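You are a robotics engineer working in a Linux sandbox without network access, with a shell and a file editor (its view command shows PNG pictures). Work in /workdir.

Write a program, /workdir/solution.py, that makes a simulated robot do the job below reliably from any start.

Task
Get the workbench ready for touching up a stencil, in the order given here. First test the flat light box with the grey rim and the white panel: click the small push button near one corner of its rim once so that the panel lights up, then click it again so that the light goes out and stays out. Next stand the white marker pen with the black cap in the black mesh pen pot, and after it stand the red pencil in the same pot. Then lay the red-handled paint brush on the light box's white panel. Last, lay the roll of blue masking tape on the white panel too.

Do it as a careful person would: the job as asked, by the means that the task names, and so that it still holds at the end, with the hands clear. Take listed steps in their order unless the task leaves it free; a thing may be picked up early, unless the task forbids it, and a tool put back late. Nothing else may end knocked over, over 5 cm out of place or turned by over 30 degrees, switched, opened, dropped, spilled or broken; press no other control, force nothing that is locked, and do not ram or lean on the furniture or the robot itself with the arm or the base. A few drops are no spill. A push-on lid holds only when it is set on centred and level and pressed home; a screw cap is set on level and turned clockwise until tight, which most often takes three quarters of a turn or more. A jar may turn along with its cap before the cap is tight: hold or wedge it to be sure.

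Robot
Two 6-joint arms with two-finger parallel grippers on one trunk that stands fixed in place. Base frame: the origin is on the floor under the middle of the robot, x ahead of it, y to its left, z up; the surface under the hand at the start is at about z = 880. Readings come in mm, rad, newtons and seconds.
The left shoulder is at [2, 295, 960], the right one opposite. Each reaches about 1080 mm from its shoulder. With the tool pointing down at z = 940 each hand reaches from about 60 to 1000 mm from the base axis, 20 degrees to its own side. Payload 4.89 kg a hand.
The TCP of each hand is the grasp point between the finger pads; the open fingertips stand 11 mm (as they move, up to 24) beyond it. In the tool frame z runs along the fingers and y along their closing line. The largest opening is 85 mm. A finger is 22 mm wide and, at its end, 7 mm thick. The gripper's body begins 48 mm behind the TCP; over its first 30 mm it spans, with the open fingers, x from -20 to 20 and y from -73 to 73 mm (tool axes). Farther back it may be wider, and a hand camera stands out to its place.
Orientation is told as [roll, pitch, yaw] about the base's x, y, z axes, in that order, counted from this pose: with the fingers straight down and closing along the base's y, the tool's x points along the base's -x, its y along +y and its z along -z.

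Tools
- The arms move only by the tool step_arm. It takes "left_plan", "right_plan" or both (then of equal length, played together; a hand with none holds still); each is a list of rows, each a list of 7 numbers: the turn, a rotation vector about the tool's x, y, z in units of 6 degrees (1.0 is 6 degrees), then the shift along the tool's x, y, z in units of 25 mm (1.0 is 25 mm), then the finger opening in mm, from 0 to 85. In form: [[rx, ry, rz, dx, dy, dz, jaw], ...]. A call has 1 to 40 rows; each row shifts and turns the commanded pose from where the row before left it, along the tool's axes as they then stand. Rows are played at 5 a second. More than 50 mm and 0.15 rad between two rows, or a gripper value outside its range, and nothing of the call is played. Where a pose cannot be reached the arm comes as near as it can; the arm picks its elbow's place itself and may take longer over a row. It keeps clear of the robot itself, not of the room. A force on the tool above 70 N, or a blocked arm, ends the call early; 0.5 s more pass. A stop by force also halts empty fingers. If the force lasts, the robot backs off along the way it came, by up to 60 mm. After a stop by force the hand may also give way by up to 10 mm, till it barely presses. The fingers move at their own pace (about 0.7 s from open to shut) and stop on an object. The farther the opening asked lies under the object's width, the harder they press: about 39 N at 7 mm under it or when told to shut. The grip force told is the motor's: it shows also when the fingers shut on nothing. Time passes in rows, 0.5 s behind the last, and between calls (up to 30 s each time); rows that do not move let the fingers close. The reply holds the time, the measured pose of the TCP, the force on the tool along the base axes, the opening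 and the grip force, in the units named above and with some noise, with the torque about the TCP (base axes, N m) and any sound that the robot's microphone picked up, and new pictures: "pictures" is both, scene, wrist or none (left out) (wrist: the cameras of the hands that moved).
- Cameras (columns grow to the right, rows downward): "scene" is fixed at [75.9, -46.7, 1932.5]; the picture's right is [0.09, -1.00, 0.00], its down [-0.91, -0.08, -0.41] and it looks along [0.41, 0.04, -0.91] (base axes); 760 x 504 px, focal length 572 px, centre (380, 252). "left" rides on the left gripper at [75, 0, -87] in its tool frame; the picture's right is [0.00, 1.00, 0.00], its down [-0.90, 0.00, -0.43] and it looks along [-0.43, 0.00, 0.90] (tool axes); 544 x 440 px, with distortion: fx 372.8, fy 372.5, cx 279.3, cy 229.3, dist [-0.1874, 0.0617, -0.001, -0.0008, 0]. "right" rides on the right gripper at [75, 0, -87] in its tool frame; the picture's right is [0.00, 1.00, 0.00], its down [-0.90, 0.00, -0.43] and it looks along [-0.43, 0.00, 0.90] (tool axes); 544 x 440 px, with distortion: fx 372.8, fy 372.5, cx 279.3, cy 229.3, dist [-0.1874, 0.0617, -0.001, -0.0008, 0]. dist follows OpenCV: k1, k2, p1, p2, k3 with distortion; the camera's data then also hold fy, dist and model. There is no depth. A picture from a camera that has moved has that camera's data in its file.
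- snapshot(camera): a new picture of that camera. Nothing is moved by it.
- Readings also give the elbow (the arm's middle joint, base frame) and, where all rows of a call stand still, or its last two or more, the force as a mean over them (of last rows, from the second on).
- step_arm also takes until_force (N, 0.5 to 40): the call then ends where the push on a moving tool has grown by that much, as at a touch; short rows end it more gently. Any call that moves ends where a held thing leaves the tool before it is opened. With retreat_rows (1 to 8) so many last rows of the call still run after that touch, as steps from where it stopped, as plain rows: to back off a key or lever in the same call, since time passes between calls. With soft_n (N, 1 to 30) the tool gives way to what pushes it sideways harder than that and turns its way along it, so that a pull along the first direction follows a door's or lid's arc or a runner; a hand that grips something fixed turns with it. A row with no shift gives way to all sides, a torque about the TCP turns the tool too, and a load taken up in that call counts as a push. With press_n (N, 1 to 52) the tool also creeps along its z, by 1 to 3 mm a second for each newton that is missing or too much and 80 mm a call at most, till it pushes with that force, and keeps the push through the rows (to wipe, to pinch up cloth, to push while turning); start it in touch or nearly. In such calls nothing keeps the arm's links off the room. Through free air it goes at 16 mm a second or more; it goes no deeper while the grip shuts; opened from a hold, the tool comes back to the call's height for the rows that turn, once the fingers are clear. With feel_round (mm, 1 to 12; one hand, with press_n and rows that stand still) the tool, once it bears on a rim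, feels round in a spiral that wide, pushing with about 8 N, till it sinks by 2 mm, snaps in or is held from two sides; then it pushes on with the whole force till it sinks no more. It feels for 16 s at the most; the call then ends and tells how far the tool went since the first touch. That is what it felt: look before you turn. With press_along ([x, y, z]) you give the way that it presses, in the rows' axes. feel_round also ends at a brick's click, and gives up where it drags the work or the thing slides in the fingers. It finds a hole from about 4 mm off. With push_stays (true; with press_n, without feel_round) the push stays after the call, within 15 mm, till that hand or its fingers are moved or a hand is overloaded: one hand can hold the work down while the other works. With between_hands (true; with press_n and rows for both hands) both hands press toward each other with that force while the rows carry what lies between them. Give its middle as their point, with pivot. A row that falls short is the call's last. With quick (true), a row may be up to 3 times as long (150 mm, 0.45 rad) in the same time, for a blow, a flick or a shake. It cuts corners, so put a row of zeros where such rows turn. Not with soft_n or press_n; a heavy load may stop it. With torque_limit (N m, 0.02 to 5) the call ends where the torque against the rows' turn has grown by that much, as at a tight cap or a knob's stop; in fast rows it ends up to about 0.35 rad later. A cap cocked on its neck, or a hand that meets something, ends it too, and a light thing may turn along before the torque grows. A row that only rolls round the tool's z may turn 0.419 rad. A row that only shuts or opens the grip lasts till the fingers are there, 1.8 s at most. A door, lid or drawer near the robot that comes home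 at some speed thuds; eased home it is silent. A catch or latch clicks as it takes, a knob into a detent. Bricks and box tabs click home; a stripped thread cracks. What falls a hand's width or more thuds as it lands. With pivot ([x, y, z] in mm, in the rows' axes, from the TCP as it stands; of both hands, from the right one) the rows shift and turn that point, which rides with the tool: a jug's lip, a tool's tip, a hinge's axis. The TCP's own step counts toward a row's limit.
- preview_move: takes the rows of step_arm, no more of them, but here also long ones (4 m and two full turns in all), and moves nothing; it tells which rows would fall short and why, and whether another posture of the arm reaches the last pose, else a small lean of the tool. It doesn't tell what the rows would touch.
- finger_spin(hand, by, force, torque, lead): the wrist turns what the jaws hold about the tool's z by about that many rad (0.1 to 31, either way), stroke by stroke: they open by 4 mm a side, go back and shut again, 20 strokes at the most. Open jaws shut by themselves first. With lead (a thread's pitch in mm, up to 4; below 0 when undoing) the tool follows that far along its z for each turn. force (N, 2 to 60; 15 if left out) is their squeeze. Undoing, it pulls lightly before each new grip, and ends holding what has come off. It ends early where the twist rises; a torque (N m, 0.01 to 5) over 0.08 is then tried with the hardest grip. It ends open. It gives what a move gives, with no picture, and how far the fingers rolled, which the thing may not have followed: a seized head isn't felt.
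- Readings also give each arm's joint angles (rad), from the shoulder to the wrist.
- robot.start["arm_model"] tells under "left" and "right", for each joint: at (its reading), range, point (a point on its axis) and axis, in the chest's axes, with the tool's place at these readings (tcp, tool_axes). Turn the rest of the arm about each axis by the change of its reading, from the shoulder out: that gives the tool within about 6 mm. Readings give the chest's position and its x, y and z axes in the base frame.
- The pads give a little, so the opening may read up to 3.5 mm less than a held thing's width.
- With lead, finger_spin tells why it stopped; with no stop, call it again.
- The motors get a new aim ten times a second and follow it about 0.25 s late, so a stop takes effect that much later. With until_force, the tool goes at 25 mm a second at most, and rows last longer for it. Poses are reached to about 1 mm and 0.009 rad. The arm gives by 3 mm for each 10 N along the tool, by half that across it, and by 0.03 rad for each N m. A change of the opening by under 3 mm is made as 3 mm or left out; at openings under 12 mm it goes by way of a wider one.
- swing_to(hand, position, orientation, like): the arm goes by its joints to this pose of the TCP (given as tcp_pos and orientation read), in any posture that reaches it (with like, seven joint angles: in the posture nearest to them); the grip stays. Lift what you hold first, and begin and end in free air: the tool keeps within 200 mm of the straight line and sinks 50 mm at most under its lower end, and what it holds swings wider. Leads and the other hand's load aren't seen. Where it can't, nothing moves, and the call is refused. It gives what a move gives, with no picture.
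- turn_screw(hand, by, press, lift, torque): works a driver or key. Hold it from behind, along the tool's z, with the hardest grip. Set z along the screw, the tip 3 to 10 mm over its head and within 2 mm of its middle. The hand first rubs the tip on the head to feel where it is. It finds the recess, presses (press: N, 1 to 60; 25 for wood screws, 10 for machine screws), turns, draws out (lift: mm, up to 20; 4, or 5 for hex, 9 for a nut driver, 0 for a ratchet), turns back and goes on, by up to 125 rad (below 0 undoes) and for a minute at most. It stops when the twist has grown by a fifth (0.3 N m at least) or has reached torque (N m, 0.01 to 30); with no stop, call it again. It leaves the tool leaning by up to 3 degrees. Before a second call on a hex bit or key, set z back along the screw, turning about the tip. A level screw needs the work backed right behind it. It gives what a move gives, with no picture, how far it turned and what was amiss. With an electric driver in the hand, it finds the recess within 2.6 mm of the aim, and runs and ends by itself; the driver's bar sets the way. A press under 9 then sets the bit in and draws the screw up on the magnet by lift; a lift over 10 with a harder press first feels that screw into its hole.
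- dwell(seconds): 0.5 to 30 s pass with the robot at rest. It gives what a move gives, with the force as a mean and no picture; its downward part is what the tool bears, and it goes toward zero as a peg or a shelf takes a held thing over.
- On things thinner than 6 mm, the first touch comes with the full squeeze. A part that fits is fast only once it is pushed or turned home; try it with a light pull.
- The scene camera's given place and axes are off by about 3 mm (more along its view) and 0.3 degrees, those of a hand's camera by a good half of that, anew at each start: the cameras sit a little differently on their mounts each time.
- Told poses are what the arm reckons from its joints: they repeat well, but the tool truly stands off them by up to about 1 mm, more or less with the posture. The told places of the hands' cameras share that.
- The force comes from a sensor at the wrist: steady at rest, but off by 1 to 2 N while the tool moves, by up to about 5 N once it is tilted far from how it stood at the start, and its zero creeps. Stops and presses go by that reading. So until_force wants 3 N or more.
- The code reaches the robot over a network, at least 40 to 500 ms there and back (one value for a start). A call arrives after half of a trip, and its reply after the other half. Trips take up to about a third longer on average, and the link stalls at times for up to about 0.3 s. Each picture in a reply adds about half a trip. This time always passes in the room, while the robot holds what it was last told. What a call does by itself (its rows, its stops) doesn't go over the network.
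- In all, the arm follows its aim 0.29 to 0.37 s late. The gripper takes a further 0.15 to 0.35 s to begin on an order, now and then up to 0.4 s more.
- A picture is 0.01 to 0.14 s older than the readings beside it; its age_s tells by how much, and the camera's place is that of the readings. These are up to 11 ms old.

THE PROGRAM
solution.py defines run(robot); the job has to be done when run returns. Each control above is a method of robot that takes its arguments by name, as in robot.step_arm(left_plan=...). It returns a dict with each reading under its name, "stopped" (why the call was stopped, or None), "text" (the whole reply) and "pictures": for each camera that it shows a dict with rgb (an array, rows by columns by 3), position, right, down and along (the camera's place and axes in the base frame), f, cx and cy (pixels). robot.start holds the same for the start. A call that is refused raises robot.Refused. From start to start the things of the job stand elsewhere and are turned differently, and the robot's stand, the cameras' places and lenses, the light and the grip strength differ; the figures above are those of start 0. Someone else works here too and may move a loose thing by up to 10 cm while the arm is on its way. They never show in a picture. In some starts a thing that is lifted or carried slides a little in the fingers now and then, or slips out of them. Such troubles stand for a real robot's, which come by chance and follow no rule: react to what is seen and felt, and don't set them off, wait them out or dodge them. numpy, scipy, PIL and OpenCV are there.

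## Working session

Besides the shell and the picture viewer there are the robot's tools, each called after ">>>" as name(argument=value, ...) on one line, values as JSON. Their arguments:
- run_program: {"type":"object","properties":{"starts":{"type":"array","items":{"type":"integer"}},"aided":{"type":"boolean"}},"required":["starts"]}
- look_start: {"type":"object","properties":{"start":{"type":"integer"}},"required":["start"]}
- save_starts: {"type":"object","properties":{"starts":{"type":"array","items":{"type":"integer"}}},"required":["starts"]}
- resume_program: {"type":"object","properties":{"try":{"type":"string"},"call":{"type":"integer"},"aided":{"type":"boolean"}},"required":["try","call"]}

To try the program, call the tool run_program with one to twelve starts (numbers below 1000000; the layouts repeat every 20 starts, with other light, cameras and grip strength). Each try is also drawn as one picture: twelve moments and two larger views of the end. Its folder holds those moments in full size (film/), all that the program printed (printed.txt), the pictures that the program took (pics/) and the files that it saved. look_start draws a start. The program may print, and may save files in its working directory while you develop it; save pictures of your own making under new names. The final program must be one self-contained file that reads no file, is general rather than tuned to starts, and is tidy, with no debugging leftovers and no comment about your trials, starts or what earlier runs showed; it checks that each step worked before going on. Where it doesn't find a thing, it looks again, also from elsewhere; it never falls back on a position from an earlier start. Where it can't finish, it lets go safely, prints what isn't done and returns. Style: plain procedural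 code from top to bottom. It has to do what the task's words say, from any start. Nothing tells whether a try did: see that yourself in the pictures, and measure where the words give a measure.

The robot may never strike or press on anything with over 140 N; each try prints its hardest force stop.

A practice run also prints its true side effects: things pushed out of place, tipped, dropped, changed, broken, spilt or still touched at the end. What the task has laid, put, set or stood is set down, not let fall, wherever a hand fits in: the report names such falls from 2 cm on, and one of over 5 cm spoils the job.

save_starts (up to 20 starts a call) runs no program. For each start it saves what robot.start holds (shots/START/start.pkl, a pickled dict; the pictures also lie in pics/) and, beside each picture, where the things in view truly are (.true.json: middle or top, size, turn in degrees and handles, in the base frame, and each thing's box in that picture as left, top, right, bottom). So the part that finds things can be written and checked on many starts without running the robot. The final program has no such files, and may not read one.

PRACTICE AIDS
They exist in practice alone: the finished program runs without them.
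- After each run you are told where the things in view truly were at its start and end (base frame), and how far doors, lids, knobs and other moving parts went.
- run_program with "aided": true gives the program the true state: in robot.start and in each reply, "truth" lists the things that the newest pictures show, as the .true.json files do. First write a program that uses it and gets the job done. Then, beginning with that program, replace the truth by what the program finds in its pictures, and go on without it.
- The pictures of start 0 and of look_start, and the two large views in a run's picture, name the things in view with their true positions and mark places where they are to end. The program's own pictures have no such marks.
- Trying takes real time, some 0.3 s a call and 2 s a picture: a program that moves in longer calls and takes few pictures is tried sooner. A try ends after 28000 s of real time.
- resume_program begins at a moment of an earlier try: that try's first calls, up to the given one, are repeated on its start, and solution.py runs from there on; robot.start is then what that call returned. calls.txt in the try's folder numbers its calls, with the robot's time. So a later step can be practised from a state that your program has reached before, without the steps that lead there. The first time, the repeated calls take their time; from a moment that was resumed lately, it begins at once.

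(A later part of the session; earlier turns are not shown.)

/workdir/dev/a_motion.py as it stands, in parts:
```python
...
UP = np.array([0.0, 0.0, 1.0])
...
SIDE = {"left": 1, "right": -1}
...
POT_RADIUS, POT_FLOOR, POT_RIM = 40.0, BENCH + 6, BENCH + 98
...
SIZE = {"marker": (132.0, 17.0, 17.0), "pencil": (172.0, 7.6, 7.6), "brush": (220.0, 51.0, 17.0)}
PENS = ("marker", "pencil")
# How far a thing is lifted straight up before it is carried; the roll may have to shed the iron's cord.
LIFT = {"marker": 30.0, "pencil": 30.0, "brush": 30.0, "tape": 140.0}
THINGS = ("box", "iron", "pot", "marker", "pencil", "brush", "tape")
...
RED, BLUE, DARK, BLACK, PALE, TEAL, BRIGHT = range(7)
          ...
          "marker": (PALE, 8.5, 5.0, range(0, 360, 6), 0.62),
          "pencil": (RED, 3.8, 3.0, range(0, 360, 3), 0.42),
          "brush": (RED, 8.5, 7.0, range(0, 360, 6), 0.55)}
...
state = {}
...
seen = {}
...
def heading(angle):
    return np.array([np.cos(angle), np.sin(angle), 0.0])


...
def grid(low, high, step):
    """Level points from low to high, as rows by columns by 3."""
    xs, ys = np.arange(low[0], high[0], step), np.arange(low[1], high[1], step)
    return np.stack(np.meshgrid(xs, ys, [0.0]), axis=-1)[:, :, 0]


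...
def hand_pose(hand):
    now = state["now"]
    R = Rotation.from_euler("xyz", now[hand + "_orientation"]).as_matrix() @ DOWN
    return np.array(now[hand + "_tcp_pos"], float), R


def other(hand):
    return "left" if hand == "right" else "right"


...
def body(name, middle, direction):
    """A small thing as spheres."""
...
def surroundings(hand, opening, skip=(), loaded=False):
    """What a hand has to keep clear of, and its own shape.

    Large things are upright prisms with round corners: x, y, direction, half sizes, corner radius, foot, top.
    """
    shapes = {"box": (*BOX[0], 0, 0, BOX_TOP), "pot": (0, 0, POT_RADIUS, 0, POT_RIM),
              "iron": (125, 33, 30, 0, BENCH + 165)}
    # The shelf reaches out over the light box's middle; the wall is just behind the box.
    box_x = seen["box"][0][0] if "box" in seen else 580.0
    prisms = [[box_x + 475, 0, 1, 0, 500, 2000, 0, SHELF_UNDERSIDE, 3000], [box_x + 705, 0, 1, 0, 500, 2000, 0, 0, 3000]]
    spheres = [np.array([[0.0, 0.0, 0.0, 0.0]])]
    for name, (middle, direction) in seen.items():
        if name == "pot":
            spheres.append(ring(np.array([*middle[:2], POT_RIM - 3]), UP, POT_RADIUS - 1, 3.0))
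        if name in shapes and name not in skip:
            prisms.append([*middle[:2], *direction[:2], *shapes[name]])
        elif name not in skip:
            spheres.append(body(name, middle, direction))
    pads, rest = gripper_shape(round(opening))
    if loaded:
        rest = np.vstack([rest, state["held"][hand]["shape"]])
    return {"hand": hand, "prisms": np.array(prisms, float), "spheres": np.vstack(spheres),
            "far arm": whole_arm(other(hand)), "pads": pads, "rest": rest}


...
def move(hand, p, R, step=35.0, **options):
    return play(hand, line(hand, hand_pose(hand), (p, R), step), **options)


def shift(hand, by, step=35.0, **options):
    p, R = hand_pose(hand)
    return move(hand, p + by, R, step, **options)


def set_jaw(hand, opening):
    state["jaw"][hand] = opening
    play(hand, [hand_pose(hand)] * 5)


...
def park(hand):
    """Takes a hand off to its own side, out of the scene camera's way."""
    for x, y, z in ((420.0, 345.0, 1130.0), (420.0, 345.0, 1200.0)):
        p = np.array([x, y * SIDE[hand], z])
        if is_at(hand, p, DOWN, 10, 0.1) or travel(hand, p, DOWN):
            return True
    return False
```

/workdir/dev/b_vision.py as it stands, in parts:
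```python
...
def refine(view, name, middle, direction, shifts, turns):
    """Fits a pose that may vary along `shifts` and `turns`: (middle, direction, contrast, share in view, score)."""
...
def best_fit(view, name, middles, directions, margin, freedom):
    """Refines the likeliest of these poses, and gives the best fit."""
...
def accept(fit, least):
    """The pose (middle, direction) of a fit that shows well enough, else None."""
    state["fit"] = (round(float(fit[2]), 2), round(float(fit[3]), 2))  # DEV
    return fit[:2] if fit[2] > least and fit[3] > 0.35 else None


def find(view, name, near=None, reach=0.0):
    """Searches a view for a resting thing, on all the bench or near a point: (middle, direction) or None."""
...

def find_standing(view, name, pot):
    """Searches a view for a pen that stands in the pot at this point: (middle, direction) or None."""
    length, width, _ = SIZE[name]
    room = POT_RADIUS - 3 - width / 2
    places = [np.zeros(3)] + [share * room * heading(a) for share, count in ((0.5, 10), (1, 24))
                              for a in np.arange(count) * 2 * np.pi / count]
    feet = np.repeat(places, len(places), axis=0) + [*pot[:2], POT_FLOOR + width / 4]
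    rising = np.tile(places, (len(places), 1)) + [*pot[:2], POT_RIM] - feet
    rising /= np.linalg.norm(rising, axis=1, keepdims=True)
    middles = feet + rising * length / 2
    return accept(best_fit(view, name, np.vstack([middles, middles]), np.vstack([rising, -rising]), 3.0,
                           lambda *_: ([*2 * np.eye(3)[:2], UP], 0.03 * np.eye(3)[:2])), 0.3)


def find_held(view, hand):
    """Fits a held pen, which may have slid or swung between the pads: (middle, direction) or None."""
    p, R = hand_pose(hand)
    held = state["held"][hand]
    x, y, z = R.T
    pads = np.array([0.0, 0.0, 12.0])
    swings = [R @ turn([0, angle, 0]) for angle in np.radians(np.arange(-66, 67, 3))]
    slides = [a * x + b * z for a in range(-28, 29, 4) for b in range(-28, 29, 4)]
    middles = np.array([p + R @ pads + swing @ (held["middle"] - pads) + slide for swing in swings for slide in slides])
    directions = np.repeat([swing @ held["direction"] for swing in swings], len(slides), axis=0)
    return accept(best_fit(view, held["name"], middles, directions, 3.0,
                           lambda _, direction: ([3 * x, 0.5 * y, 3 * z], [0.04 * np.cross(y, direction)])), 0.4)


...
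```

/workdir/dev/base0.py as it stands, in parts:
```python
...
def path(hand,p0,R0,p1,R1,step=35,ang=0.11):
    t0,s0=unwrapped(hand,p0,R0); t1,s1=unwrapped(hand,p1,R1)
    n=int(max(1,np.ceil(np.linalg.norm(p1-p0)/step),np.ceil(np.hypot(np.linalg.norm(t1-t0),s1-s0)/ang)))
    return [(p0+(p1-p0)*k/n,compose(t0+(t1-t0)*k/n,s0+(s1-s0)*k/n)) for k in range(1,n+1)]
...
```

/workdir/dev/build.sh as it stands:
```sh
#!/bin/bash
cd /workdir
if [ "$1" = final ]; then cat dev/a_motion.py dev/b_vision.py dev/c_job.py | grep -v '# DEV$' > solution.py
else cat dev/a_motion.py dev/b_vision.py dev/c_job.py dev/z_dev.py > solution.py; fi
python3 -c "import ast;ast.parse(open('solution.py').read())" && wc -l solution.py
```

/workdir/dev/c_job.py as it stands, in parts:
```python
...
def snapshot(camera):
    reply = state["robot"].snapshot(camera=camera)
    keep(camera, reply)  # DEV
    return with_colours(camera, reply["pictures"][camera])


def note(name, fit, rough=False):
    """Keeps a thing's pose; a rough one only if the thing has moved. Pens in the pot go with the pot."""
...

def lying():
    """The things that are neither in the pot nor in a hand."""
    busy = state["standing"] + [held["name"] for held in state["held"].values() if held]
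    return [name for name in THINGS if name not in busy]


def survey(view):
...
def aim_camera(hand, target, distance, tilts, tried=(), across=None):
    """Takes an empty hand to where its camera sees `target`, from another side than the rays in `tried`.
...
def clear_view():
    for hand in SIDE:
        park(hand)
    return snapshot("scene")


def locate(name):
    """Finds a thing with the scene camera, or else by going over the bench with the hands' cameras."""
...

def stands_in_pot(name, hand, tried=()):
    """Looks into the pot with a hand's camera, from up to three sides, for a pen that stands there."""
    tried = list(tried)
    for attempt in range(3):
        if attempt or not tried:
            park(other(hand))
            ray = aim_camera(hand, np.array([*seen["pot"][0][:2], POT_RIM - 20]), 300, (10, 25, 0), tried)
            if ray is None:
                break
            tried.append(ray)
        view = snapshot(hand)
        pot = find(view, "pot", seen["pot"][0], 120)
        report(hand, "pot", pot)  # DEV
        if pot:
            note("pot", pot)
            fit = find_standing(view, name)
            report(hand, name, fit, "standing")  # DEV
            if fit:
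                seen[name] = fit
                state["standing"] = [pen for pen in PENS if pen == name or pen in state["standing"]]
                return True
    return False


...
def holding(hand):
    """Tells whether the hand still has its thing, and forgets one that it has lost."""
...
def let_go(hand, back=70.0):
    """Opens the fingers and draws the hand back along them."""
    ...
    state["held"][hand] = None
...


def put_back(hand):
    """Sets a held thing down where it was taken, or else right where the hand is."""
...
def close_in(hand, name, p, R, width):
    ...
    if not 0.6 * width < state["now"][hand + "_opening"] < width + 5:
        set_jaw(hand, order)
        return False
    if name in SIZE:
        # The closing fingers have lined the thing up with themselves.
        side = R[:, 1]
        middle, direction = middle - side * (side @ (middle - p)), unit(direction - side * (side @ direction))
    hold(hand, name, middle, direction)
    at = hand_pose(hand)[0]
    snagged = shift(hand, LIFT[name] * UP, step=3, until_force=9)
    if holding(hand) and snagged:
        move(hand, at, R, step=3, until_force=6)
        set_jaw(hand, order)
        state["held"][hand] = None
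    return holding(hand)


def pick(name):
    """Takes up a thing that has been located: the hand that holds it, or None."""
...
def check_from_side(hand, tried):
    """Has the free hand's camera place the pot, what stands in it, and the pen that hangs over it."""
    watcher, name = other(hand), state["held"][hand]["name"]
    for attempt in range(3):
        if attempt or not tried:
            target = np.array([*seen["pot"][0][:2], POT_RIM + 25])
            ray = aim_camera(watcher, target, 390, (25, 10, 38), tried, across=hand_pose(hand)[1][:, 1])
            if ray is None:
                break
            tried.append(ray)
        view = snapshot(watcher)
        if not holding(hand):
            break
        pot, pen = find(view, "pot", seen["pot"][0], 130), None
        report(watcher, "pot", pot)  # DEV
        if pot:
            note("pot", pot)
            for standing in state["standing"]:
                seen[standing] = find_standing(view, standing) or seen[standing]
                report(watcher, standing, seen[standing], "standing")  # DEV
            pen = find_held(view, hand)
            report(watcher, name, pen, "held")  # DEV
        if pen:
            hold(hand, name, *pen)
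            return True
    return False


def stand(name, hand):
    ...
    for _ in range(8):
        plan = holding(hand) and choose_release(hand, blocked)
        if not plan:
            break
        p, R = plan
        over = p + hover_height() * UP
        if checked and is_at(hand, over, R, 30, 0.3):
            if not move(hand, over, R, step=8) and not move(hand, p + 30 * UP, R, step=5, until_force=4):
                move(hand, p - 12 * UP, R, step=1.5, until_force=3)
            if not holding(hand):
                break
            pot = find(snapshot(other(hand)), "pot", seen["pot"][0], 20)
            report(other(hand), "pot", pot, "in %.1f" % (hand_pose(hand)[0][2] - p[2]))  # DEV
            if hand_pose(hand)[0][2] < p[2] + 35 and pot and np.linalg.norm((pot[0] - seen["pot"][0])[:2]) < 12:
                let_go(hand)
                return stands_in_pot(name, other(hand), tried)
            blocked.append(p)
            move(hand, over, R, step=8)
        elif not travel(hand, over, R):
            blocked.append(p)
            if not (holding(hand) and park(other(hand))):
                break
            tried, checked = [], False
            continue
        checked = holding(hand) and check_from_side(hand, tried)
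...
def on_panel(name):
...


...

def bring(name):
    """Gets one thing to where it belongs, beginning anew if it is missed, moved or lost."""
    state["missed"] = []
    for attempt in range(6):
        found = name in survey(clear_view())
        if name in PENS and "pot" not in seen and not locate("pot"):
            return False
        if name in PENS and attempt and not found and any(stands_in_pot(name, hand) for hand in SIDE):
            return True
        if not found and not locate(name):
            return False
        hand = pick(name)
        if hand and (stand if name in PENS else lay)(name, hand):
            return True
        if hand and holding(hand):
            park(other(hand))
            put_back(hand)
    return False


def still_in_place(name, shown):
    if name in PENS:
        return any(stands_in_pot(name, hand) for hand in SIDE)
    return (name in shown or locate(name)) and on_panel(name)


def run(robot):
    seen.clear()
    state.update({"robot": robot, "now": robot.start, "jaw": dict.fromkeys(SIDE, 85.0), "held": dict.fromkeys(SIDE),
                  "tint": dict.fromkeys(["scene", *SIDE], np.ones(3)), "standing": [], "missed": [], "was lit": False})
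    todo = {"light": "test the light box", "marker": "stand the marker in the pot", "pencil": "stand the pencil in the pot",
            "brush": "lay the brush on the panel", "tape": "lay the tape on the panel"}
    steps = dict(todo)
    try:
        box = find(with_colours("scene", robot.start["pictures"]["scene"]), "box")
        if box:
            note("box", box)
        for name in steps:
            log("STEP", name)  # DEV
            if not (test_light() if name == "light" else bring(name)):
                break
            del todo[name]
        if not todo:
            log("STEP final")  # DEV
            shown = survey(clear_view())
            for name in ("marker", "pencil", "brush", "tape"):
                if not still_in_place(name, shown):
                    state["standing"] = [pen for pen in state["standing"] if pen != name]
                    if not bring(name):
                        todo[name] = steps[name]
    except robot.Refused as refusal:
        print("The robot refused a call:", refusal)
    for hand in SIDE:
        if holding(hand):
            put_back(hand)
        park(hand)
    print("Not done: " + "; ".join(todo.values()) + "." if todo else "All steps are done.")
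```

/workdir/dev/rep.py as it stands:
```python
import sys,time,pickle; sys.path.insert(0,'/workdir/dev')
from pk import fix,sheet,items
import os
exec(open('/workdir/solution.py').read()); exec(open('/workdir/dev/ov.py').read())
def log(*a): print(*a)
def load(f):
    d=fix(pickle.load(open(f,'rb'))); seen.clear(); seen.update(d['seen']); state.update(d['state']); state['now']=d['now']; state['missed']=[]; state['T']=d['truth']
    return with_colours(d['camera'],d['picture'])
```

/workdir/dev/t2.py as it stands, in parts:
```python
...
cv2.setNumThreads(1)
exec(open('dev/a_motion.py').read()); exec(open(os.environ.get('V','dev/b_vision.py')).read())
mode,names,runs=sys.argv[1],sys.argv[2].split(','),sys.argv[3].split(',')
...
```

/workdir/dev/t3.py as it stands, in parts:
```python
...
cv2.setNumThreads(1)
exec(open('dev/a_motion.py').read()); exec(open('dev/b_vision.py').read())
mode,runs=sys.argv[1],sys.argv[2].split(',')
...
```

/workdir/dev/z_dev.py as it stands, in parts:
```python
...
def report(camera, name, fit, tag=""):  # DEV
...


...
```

View /workdir/tmp_sheet.png

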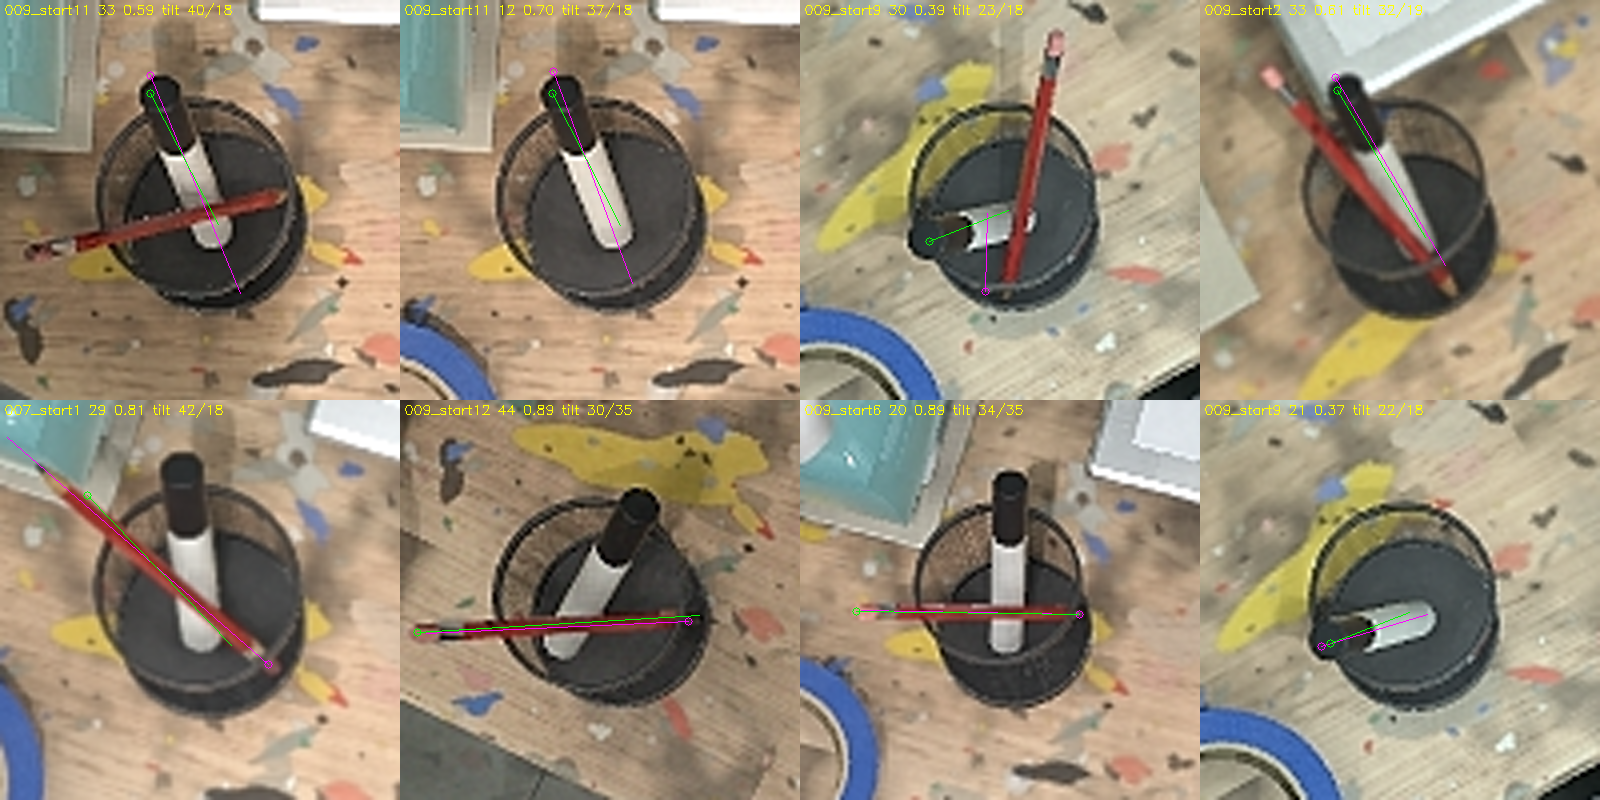

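```bash
cd /workdir && python3 - <<'EOF'
def sub(f,a,b):
    s=open(f).read(); assert s.count(a)==1,(f,a,s.count(a)); open(f,'w').write(s.replace(a,b))
f='dev/b_vision.py'
s=open(f).read(); a=s.index('def find_standing('); b=s.index('def find_held(')
s=s[:a]+'''def find_standing(view, name, pot):
    """Searches a view for a pen that leans in the pot at this point: (middle, direction) or None."""
    length, width, _ = SIZE[name]
    room = POT_RADIUS - 2 - width / 2
    floor = grid((-room, -room), (room, room), 5.0).reshape(-1, 3)
    floor = floor[np.linalg.norm(floor, axis=1) < room]
    rim = np.array([room * heading(angle) + [0, 0, POT_RIM] for angle in np.radians(np.arange(0, 360, 8))])
    feet = np.repeat(floor, len(rim), axis=0) + (POT_FLOOR + width / 6) * UP
    rising = np.tile(rim, (len(floor), 1)) - feet
    rising /= np.linalg.norm(rising, axis=1, keepdims=True)
    middles = feet + rising * length / 2 + pot * [1, 1, 0]
    fit = best_fit(view, name, np.vstack([middles, middles]), np.vstack([rising, -rising]), 3.0,
                   lambda *_: (0.7 * np.eye(3)[:2], 0.005 * np.eye(3)[:2]))
    return accept(fit, 0.3 if name == "marker" else 0.55)


'''+s[b:]
open(f,'w').write(s)
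EOF
for b in 0.2 0.3 0.4; do sed -i -E "s/np.vstack\(batches\) - 0\.[0-9]+/np.vstack(batches) - $b/" dev/b_vision.py; echo base $b; python3 dev/t3.py scene 007,009 | grep -v absent | cut -c1-130; done;  python3 dev/t3.py wrist 007,009
```

```text
base 0.2
== marker 47 contrast [0.35 0.47 0.58 0.62] top [11. 15. 33.] foot [12. 19. 23.]
   worst [('009_9:045', 0.39, 33, 10), ('009_9:035', 0.41, 32, 10), ('009_9:037', 0.37, 32, 10), ('009_9:030', 0.45, 31, 11)] fain
== pencil 32 contrast [0.78 0.79 0.81 0.86] top [ 6. 13. 31.] foot [ 6. 15. 27.]
   worst [('007_1:023', 0.79, 29, 27), ('007_1:036', 0.86, 31, 20), ('007_1:029', 0.81, 25, 25), ('009_2:041', 0.79, 13, 15)] fain
base 0.3
== marker 47 contrast [0.33 0.48 0.58 0.63] top [11. 17. 31.] foot [12. 19. 24.]
   worst [('009_12:044', 0.51, 19, 24), ('009_9:030', 0.45, 31, 11), ('009_9:037', 0.45, 31, 10), ('009_9:045', 0.45, 31, 10)] fai
== pencil 32 contrast [0.79 0.79 0.81 0.86] top [ 6. 13. 31.] foot [ 6. 15. 27.]
   worst [('007_1:023', 0.79, 29, 27), ('007_1:036', 0.86, 31, 20), ('007_1:029', 0.81, 25, 25), ('009_2:041', 0.79, 13, 15)] fain
base 0.4
== marker 47 contrast [-0.2   0.44  0.56  0.63] top [11. 31. 37.] foot [12. 24. 62.]
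   worst [('009_9:021', -0.1, 37, 59), ('009_12:038', -0.2, 33, 62), ('009_12:036', -0.0, 33, 62), ('007_18:016', -0.05, 32, 55)] 
== pencil 32 contrast [0.79 0.8  0.84 0.86] top [ 6. 31. 37.] foot [ 6. 27. 49.]
   worst [('009_2:041', 0.9, 37, 49), ('009_2:027', 0.93, 37, 48), ('009_2:025', 0.93, 37, 48), ('007_1:023', 0.79, 29, 27)] faint
== marker 45 contrast [0.   0.31 0.46 0.62] top [10. 39. 45.] foot [12. 30. 32.]
   worst [('009_9:025', 0.26, 45, 31), ('009_9:029', 0.18, 44, 30), ('009_9:027', 0.38, 44, 30), ('009_9:026', 0.39, 41, 30)] faint [('007_18:021', 0.0), ('009_9:018', 0.11), ('009_9:029', 0.18)]
   absent 0 []
== pencil 19 contrast [0.   0.71 0.78 0.85] top [ 9. 25. 31.] foot [14. 27. 43.]
   worst [('007_18:024', 0.91, 10, 43), ('007_1:022', 0.78, 25, 26), ('007_1:038', 0.88, 31, 20), ('009_9:029', 0.66, 17, 29)] faint [('009_12:046', 0.0), ('009_9:029', 0.66), ('009_2:019', 0.73)]
   absent 28 [('009_6:011', 0.05), ('009_12:019', 0.05), ('009_4:011', 0.05), ('009_12:023', 0.04)]
```

```bash
cd /workdir && sed -i -E "s/np.vstack\(batches\) - 0\.[0-9]+/np.vstack(batches) - 0.2/" dev/b_vision.py && cat > dev/ed.py <<'EOF'
def sub(f,a,b):
    f='/workdir/dev/'+f; s=open(f).read(); assert s.count(a)==1,(f,a,s.count(a)); open(f,'w').write(s.replace(a,b))
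def func(f,name,new):
    import re
    f='/workdir/dev/'+f; s=open(f).read(); a=s.index('def %s('%name); m=re.search(r'\n\n\n(?=\S)',s[a:]); b=a+m.start()+1 if m else len(s)
    open(f,'w').write(s[:a]+new.strip('\n')+'\n'+s[b:] if new.strip() else s[:a]+s[b+2:])
A,B,C='a_motion.py','b_vision.py','c_job.py'
EOF
python3 - <<'EOF'
import sys; sys.path.insert(0,'/workdir/dev')
from ed import *
sub(A,'"pencil": (RED, 3.8, 3.0, range(0, 360, 3), 0.42)','"pencil": (RED, 3.8, 3.0, range(0, 360, 3), 0.5)')
sub(A,'"tape": 140.0}','"tape": 150.0}')
sub(A,'''            spheres.append(body(name, middle, direction))
''','''            doubt = 12.0 if name in state["standing"] and "pot" not in skip else 0.0
            spheres.append(body(name, middle, direction) + [0, 0, 0, doubt])
''')
func(C,'survey','''
def see_in_pot(view, name):
    """Tells whether a view shows this pen standing in the pot, and notes how it leans."""
    pot = find(view, "pot", seen["pot"][0], 130)
    fit = pot and find_standing(view, name, pot[0])
    report("any", name, fit, "standing")  # DEV
    if fit:
        note("pot", pot, rough=True)
        seen[name] = (fit[0] + seen["pot"][0] - pot[0], fit[1])
        state["standing"].add(name)
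    return fit is not None


def survey(view):
    """Notes what a picture of the scene camera shows; gives the names of those things."""
    found = []
    for name in lying():
        fit = find(view, name)
        report("scene", name, fit)  # DEV
        if fit:
            note(name, fit, rough=True)
            found.append(name)
    return found + [name for name in PENS if name in state["standing"] and see_in_pot(view, name)]
''')
func(C,'lying','''
def lying():
    """The things that are neither in the pot nor in a hand."""
    busy = state["standing"] | {held["name"] for held in state["held"].values() if held}
    return [name for name in THINGS if name not in busy]
''')
func(C,'stands_in_pot','''
def stands_in_pot(name):
    """Looks for a pen in the pot, with the scene camera and then with the hands' cameras from several sides."""
    if see_in_pot(clear_view(), name):
        return True
    tried = []
    for hand in (*SIDE, *SIDE):
        park(other(hand))
        ray = aim_camera(hand, np.array([*seen["pot"][0][:2], POT_RIM - 20]), 300, (10, 25, 0), tried)
        if ray is not None:
            tried.append(ray)
            if see_in_pot(snapshot(hand), name):
                return True
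    state["standing"].discard(name)
    seen.pop(name, None)
    return False
''')
sub(C,'''    at = hand_pose(hand)[0]
    snagged = shift(hand, LIFT[name] * UP, step=3, until_force=9)
    if holding(hand) and snagged:
        move(hand, at, R, step=3, until_force=6)
        set_jaw(hand, order)
        state["held"][hand] = None
''','''    shift(hand, LIFT[name] * UP, step=3)
''')
sub(C,'''"""Has the free hand's camera place the pot, what stands in it, and the pen that hangs over it."""''','''"""Has the free hand's camera place the pot and the pen that hangs over it."""''')
sub(C,'''            for standing in state["standing"]:
                seen[standing] = find_standing(view, standing) or seen[standing]
                report(watcher, standing, seen[standing], "standing")  # DEV
''','')
sub(C,'move(hand, p - 12 * UP, R, step=1.5, until_force=3)','move(hand, p - 22 * UP, R, step=1.5, until_force=3)')
sub(C,'''            pot = find(snapshot(other(hand)), "pot", seen["pot"][0], 20)
            report(other(hand), "pot", pot, "in %.1f" % (hand_pose(hand)[0][2] - p[2]))  # DEV
            if hand_pose(hand)[0][2] < p[2] + 35 and pot and np.linalg.norm((pot[0] - seen["pot"][0])[:2]) < 12:
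                let_go(hand)
                return stands_in_pot(name, other(hand), tried)
''','''            pot = refine(snapshot(other(hand)), "pot", *seen["pot"], 2 * np.eye(3)[:2], [])
            log("in", round(hand_pose(hand)[0][2] - p[2], 1), (pot[0] - seen["pot"][0]).round(), np.round(pot[2:4], 2))  # DEV
            if hand_pose(hand)[0][2] < p[2] + 35 and pot[2] > 0.45:
                held = state["held"][hand]
                seen[name] = (p + R @ held["middle"], R @ held["direction"])
                state["standing"].add(name)
                let_go(hand)
                return stands_in_pot(name)
''')
func(C,'bring','''
def bring(name):
    """Gets one thing to where it belongs, beginning anew if it is missed, moved or lost."""
    state["missed"] = []
    for attempt in range(6):
        view = clear_view()
        # A pen that has slipped from the fingers may have dropped into the pot.
        if name in PENS and attempt and see_in_pot(view, name):
            return True
        found = name in survey(view)
        if name in PENS and "pot" not in seen and not locate("pot"):
            return False
        if not found and not locate(name):
            return name in PENS and stands_in_pot(name)
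        hand = pick(name)
        if hand and (stand if name in PENS else lay)(name, hand):
            return True
        if hand and holding(hand):
            park(other(hand))
            put_back(hand)
    return False
''')
func(C,'still_in_place','''
def still_in_place(name, shown):
    if name in PENS:
        return name in shown or stands_in_pot(name)
    return (name in shown or locate(name)) and on_panel(name)
''')
sub(C,'"standing": [], "missed"','"standing": set(), "missed"')
sub(C,'''                if not still_in_place(name, shown):
                    state["standing"] = [pen for pen in state["standing"] if pen != name]
                    if not bring(name):
                        todo[name] = steps[name]
''','''                if not still_in_place(name, shown) and not bring(name):
                    todo[name] = steps[name]
''')
EOF
sed -i "s/state\['missed'\]=\[\];/state['missed']=[]; state['standing']=set(state['standing']);/" dev/rep.py
dev/build.sh; (PRIOR=1 python3 dev/t2.py wrist marker,pencil,brush,tape,button 007,009 ;  python3 dev/t2.py scene marker,pencil,brush,tape,box,iron 009; python3 dev/t2.py start marker,pencil,brush,tape,box x) | cut -c1-250
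```

```text
1293 solution.py
== marker N 16 t0.3 err [1.  2.5 2.6] ang [0.1 0.5] contrast [0.69 0.75 0.78 0.84]
   bad 
   worst [('007_1:007', 2.6), ('007_1:006', 2.6), ('009_4:007', 2.3)] false [('009_11:006', 0.41, 0.72), ('007_18:006', 0.38, 0.72)]
== pencil N 40 t1.1 err [1.  2.7 3.9] ang [0.4 1.3] contrast [0.59 0.59 0.63 0.77]
   bad 
   worst [('009_9:006', 3.9), ('009_11:014', 3.2), ('009_6:006', 3.0)] false [('009_6:014', 0.89, 0.53), ('009_4:028', 0.71, 0.63), ('009_4:029', 0.7, 0.63), ('009_4:034', 0.67, 0.63)]
== brush N 31 t0.1 err [2.  4.7 5.7] ang [0.4 6.2] contrast [0.47 0.51 0.69 0.78]
   bad 009_11:034 --(0.51 0.33); 009_6:013 --(0.47 0.83); 009_6:015 --(0.84 0.22);
   worst [('009_9:044', 5.7), ('009_11:034', 5.5), ('009_6:015', 5.3)] false [('009_6:015', 0.32, 0.5), ('009_11:013', 0.23, 0.56), ('009_12:025', 0.19, 0.56), ('009_12:032', 0.14, 0.78)]
== tape N 34 t0.2 err [1.1 2.2 9.4] ang [ 1.  89.3] contrast [0.05 0.66 1.   1.  ]
   bad 009_12:046 --(0.12 1.00); 009_12:049 --(0.05 1.00);
   worst [('009_12:046', 9.4), ('009_12:049', 9.2), ('009_2:029', 2.2)] false [('009_12:023', 0.22, 0.45), ('009_6:028', 0.22, 0.45), ('009_9:044', 0.22, 0.45), ('007_1:030', 0.2, 0.5)]
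== button N 28 t0.0 err [1.7 2.6 5.6] ang [0. 0.] contrast [1. 1. 1. 1.]
   bad 
   worst [('007_1:035', 5.6), ('009_9:044', 3.3), ('009_2:004', 2.7)] false [('007_1:035', 0.38, 1.0), ('009_9:044', 0.36, 1.0), ('007_1:002', 0.16, 1.0), ('007_1:003', 0.14, 1.0)]
== marker N 13 t2.3 err [5.5 6.9 7.1] ang [0.2 0.6] contrast [0.95 0.95 0.96 0.98]
   bad 
   worst [('009_9:005', 7.1), ('009_9:001', 7.0), ('009_2:001', 6.2)] false [('009_9:005', 0.64, 1.0), ('009_9:001', 0.63, 1.0), ('009_12:022', 0.38, 1.0)]
== pencil N 24 t2.4 err [5.1 8.2 9.3] ang [0.4 0.9] contrast [0.87 0.88 0.9  0.93]
   bad 
   worst [('009_9:005', 9.3), ('009_9:021', 9.3), ('009_9:001', 9.1)] false []
== brush N 43 t0.1 err [4.5 7.2 8.3] ang [0.3 0.6] contrast [0.82 0.82 0.87 0.9 ]
   bad 
   worst [('009_9:037', 8.3), ('009_9:045', 8.3), ('009_4:001', 7.9)] false [('009_4:012', 0.27, 1.0), ('009_4:001', 0.26, 1.0), ('009_4:005', 0.26, 1.0), ('009_4:017', 0.26, 1.0)]
== tape N 43 t0.3 err [5.9 6.5 8.8] ang [14. 14.] contrast [0.84 0.88 0.91 0.97]
   bad 009_12:044 --; 009_12:045 --; 009_12:053 --; 009_2:032 --; 009_2:033 --; 009_2:041 --;
   worst [('009_6:038', 8.8), ('009_9:045', 7.1), ('009_9:037', 6.5)] false []
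== box N 43 t1.1 err [4.6 9.3 9.5] ang [0.2 1.2] contrast [0.58 0.62 0.66 0.71]
   bad 
   worst [('009_4:026', 9.5), ('009_4:017', 9.4), ('009_4:031', 9.4)] false [('009_11:027', 0.49, 0.72), ('009_11:035', 0.49, 0.72), ('009_9:001', 0.49, 1.0), ('009_9:005', 0.49, 1.0)]
== iron N 43 t1.2 err [ 8.4 15.3 16.6] ang [0.3 1.1] contrast [0.45 0.46 0.47 0.59]
   bad 
   worst [('009_2:005', 16.6), ('009_2:027', 16.5), ('009_2:001', 16.4)] false [('009_11:027', 0.5, 0.65), ('009_11:001', 0.49, 0.65), ('009_11:012', 0.49, 0.65), ('009_11:020', 0.49, 0.65)]
== marker N 20 t2.0 err [ 4.2  6.4 12.9] ang [0.2 0.5] contrast [0.87 0.91 0.94 0.97]
   bad 
   worst [('shot17s', 12.9), ('shot9s', 7.0), ('shot7s', 6.4)] false [('shot9s', 0.59, 1.0), ('shot5s', 0.51, 1.0), ('shot13s', 0.45, 0.56), ('shot7s', 0.39, 1.0)]
== pencil N 20 t2.2 err [ 4.3  9.  10.4] ang [0.4 1.7] contrast [0.61 0.82 0.91 0.95]
   bad 
   worst [('shot17s', 10.4), ('shot19s', 9.8), ('shot9s', 8.9)] false []
== brush N 20 t0.1 err [ 3.5  6.2 11.2] ang [0.3 0.9] contrast [0.63 0.68 0.77 0.84]
   bad 
   worst [('shot17s', 11.2), ('shot9s', 6.4), ('shot4s', 6.2)] false [('shot19s', 0.33, 0.83), ('shot17s', 0.3, 0.5), ('shot3s', 0.29, 1.0), ('shot4s', 0.29, 1.0)]
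== tape N 20 t0.4 err [ 4.1  6.5 14.1] ang [14. 14.] contrast [0.52 0.69 0.81 0.91]
   bad 
   worst [('shot17s', 14.1), ('shot6s', 6.5), ('shot9s', 6.5)] false []
== box N 20 t1.1 err [ 4.4  7.9 11.1] ang [0.3 0.7] contrast [0.62 0.65 0.66 0.78]
   bad 
   worst [('shot6s', 11.1), ('shot17s', 10.9), ('shot13s', 7.6)] false [('shot10s', 0.58, 0.72), ('shot9s', 0.51, 0.78), ('shot15s', 0.49, 0.88), ('shot14s', 0.46, 0.95)]
```

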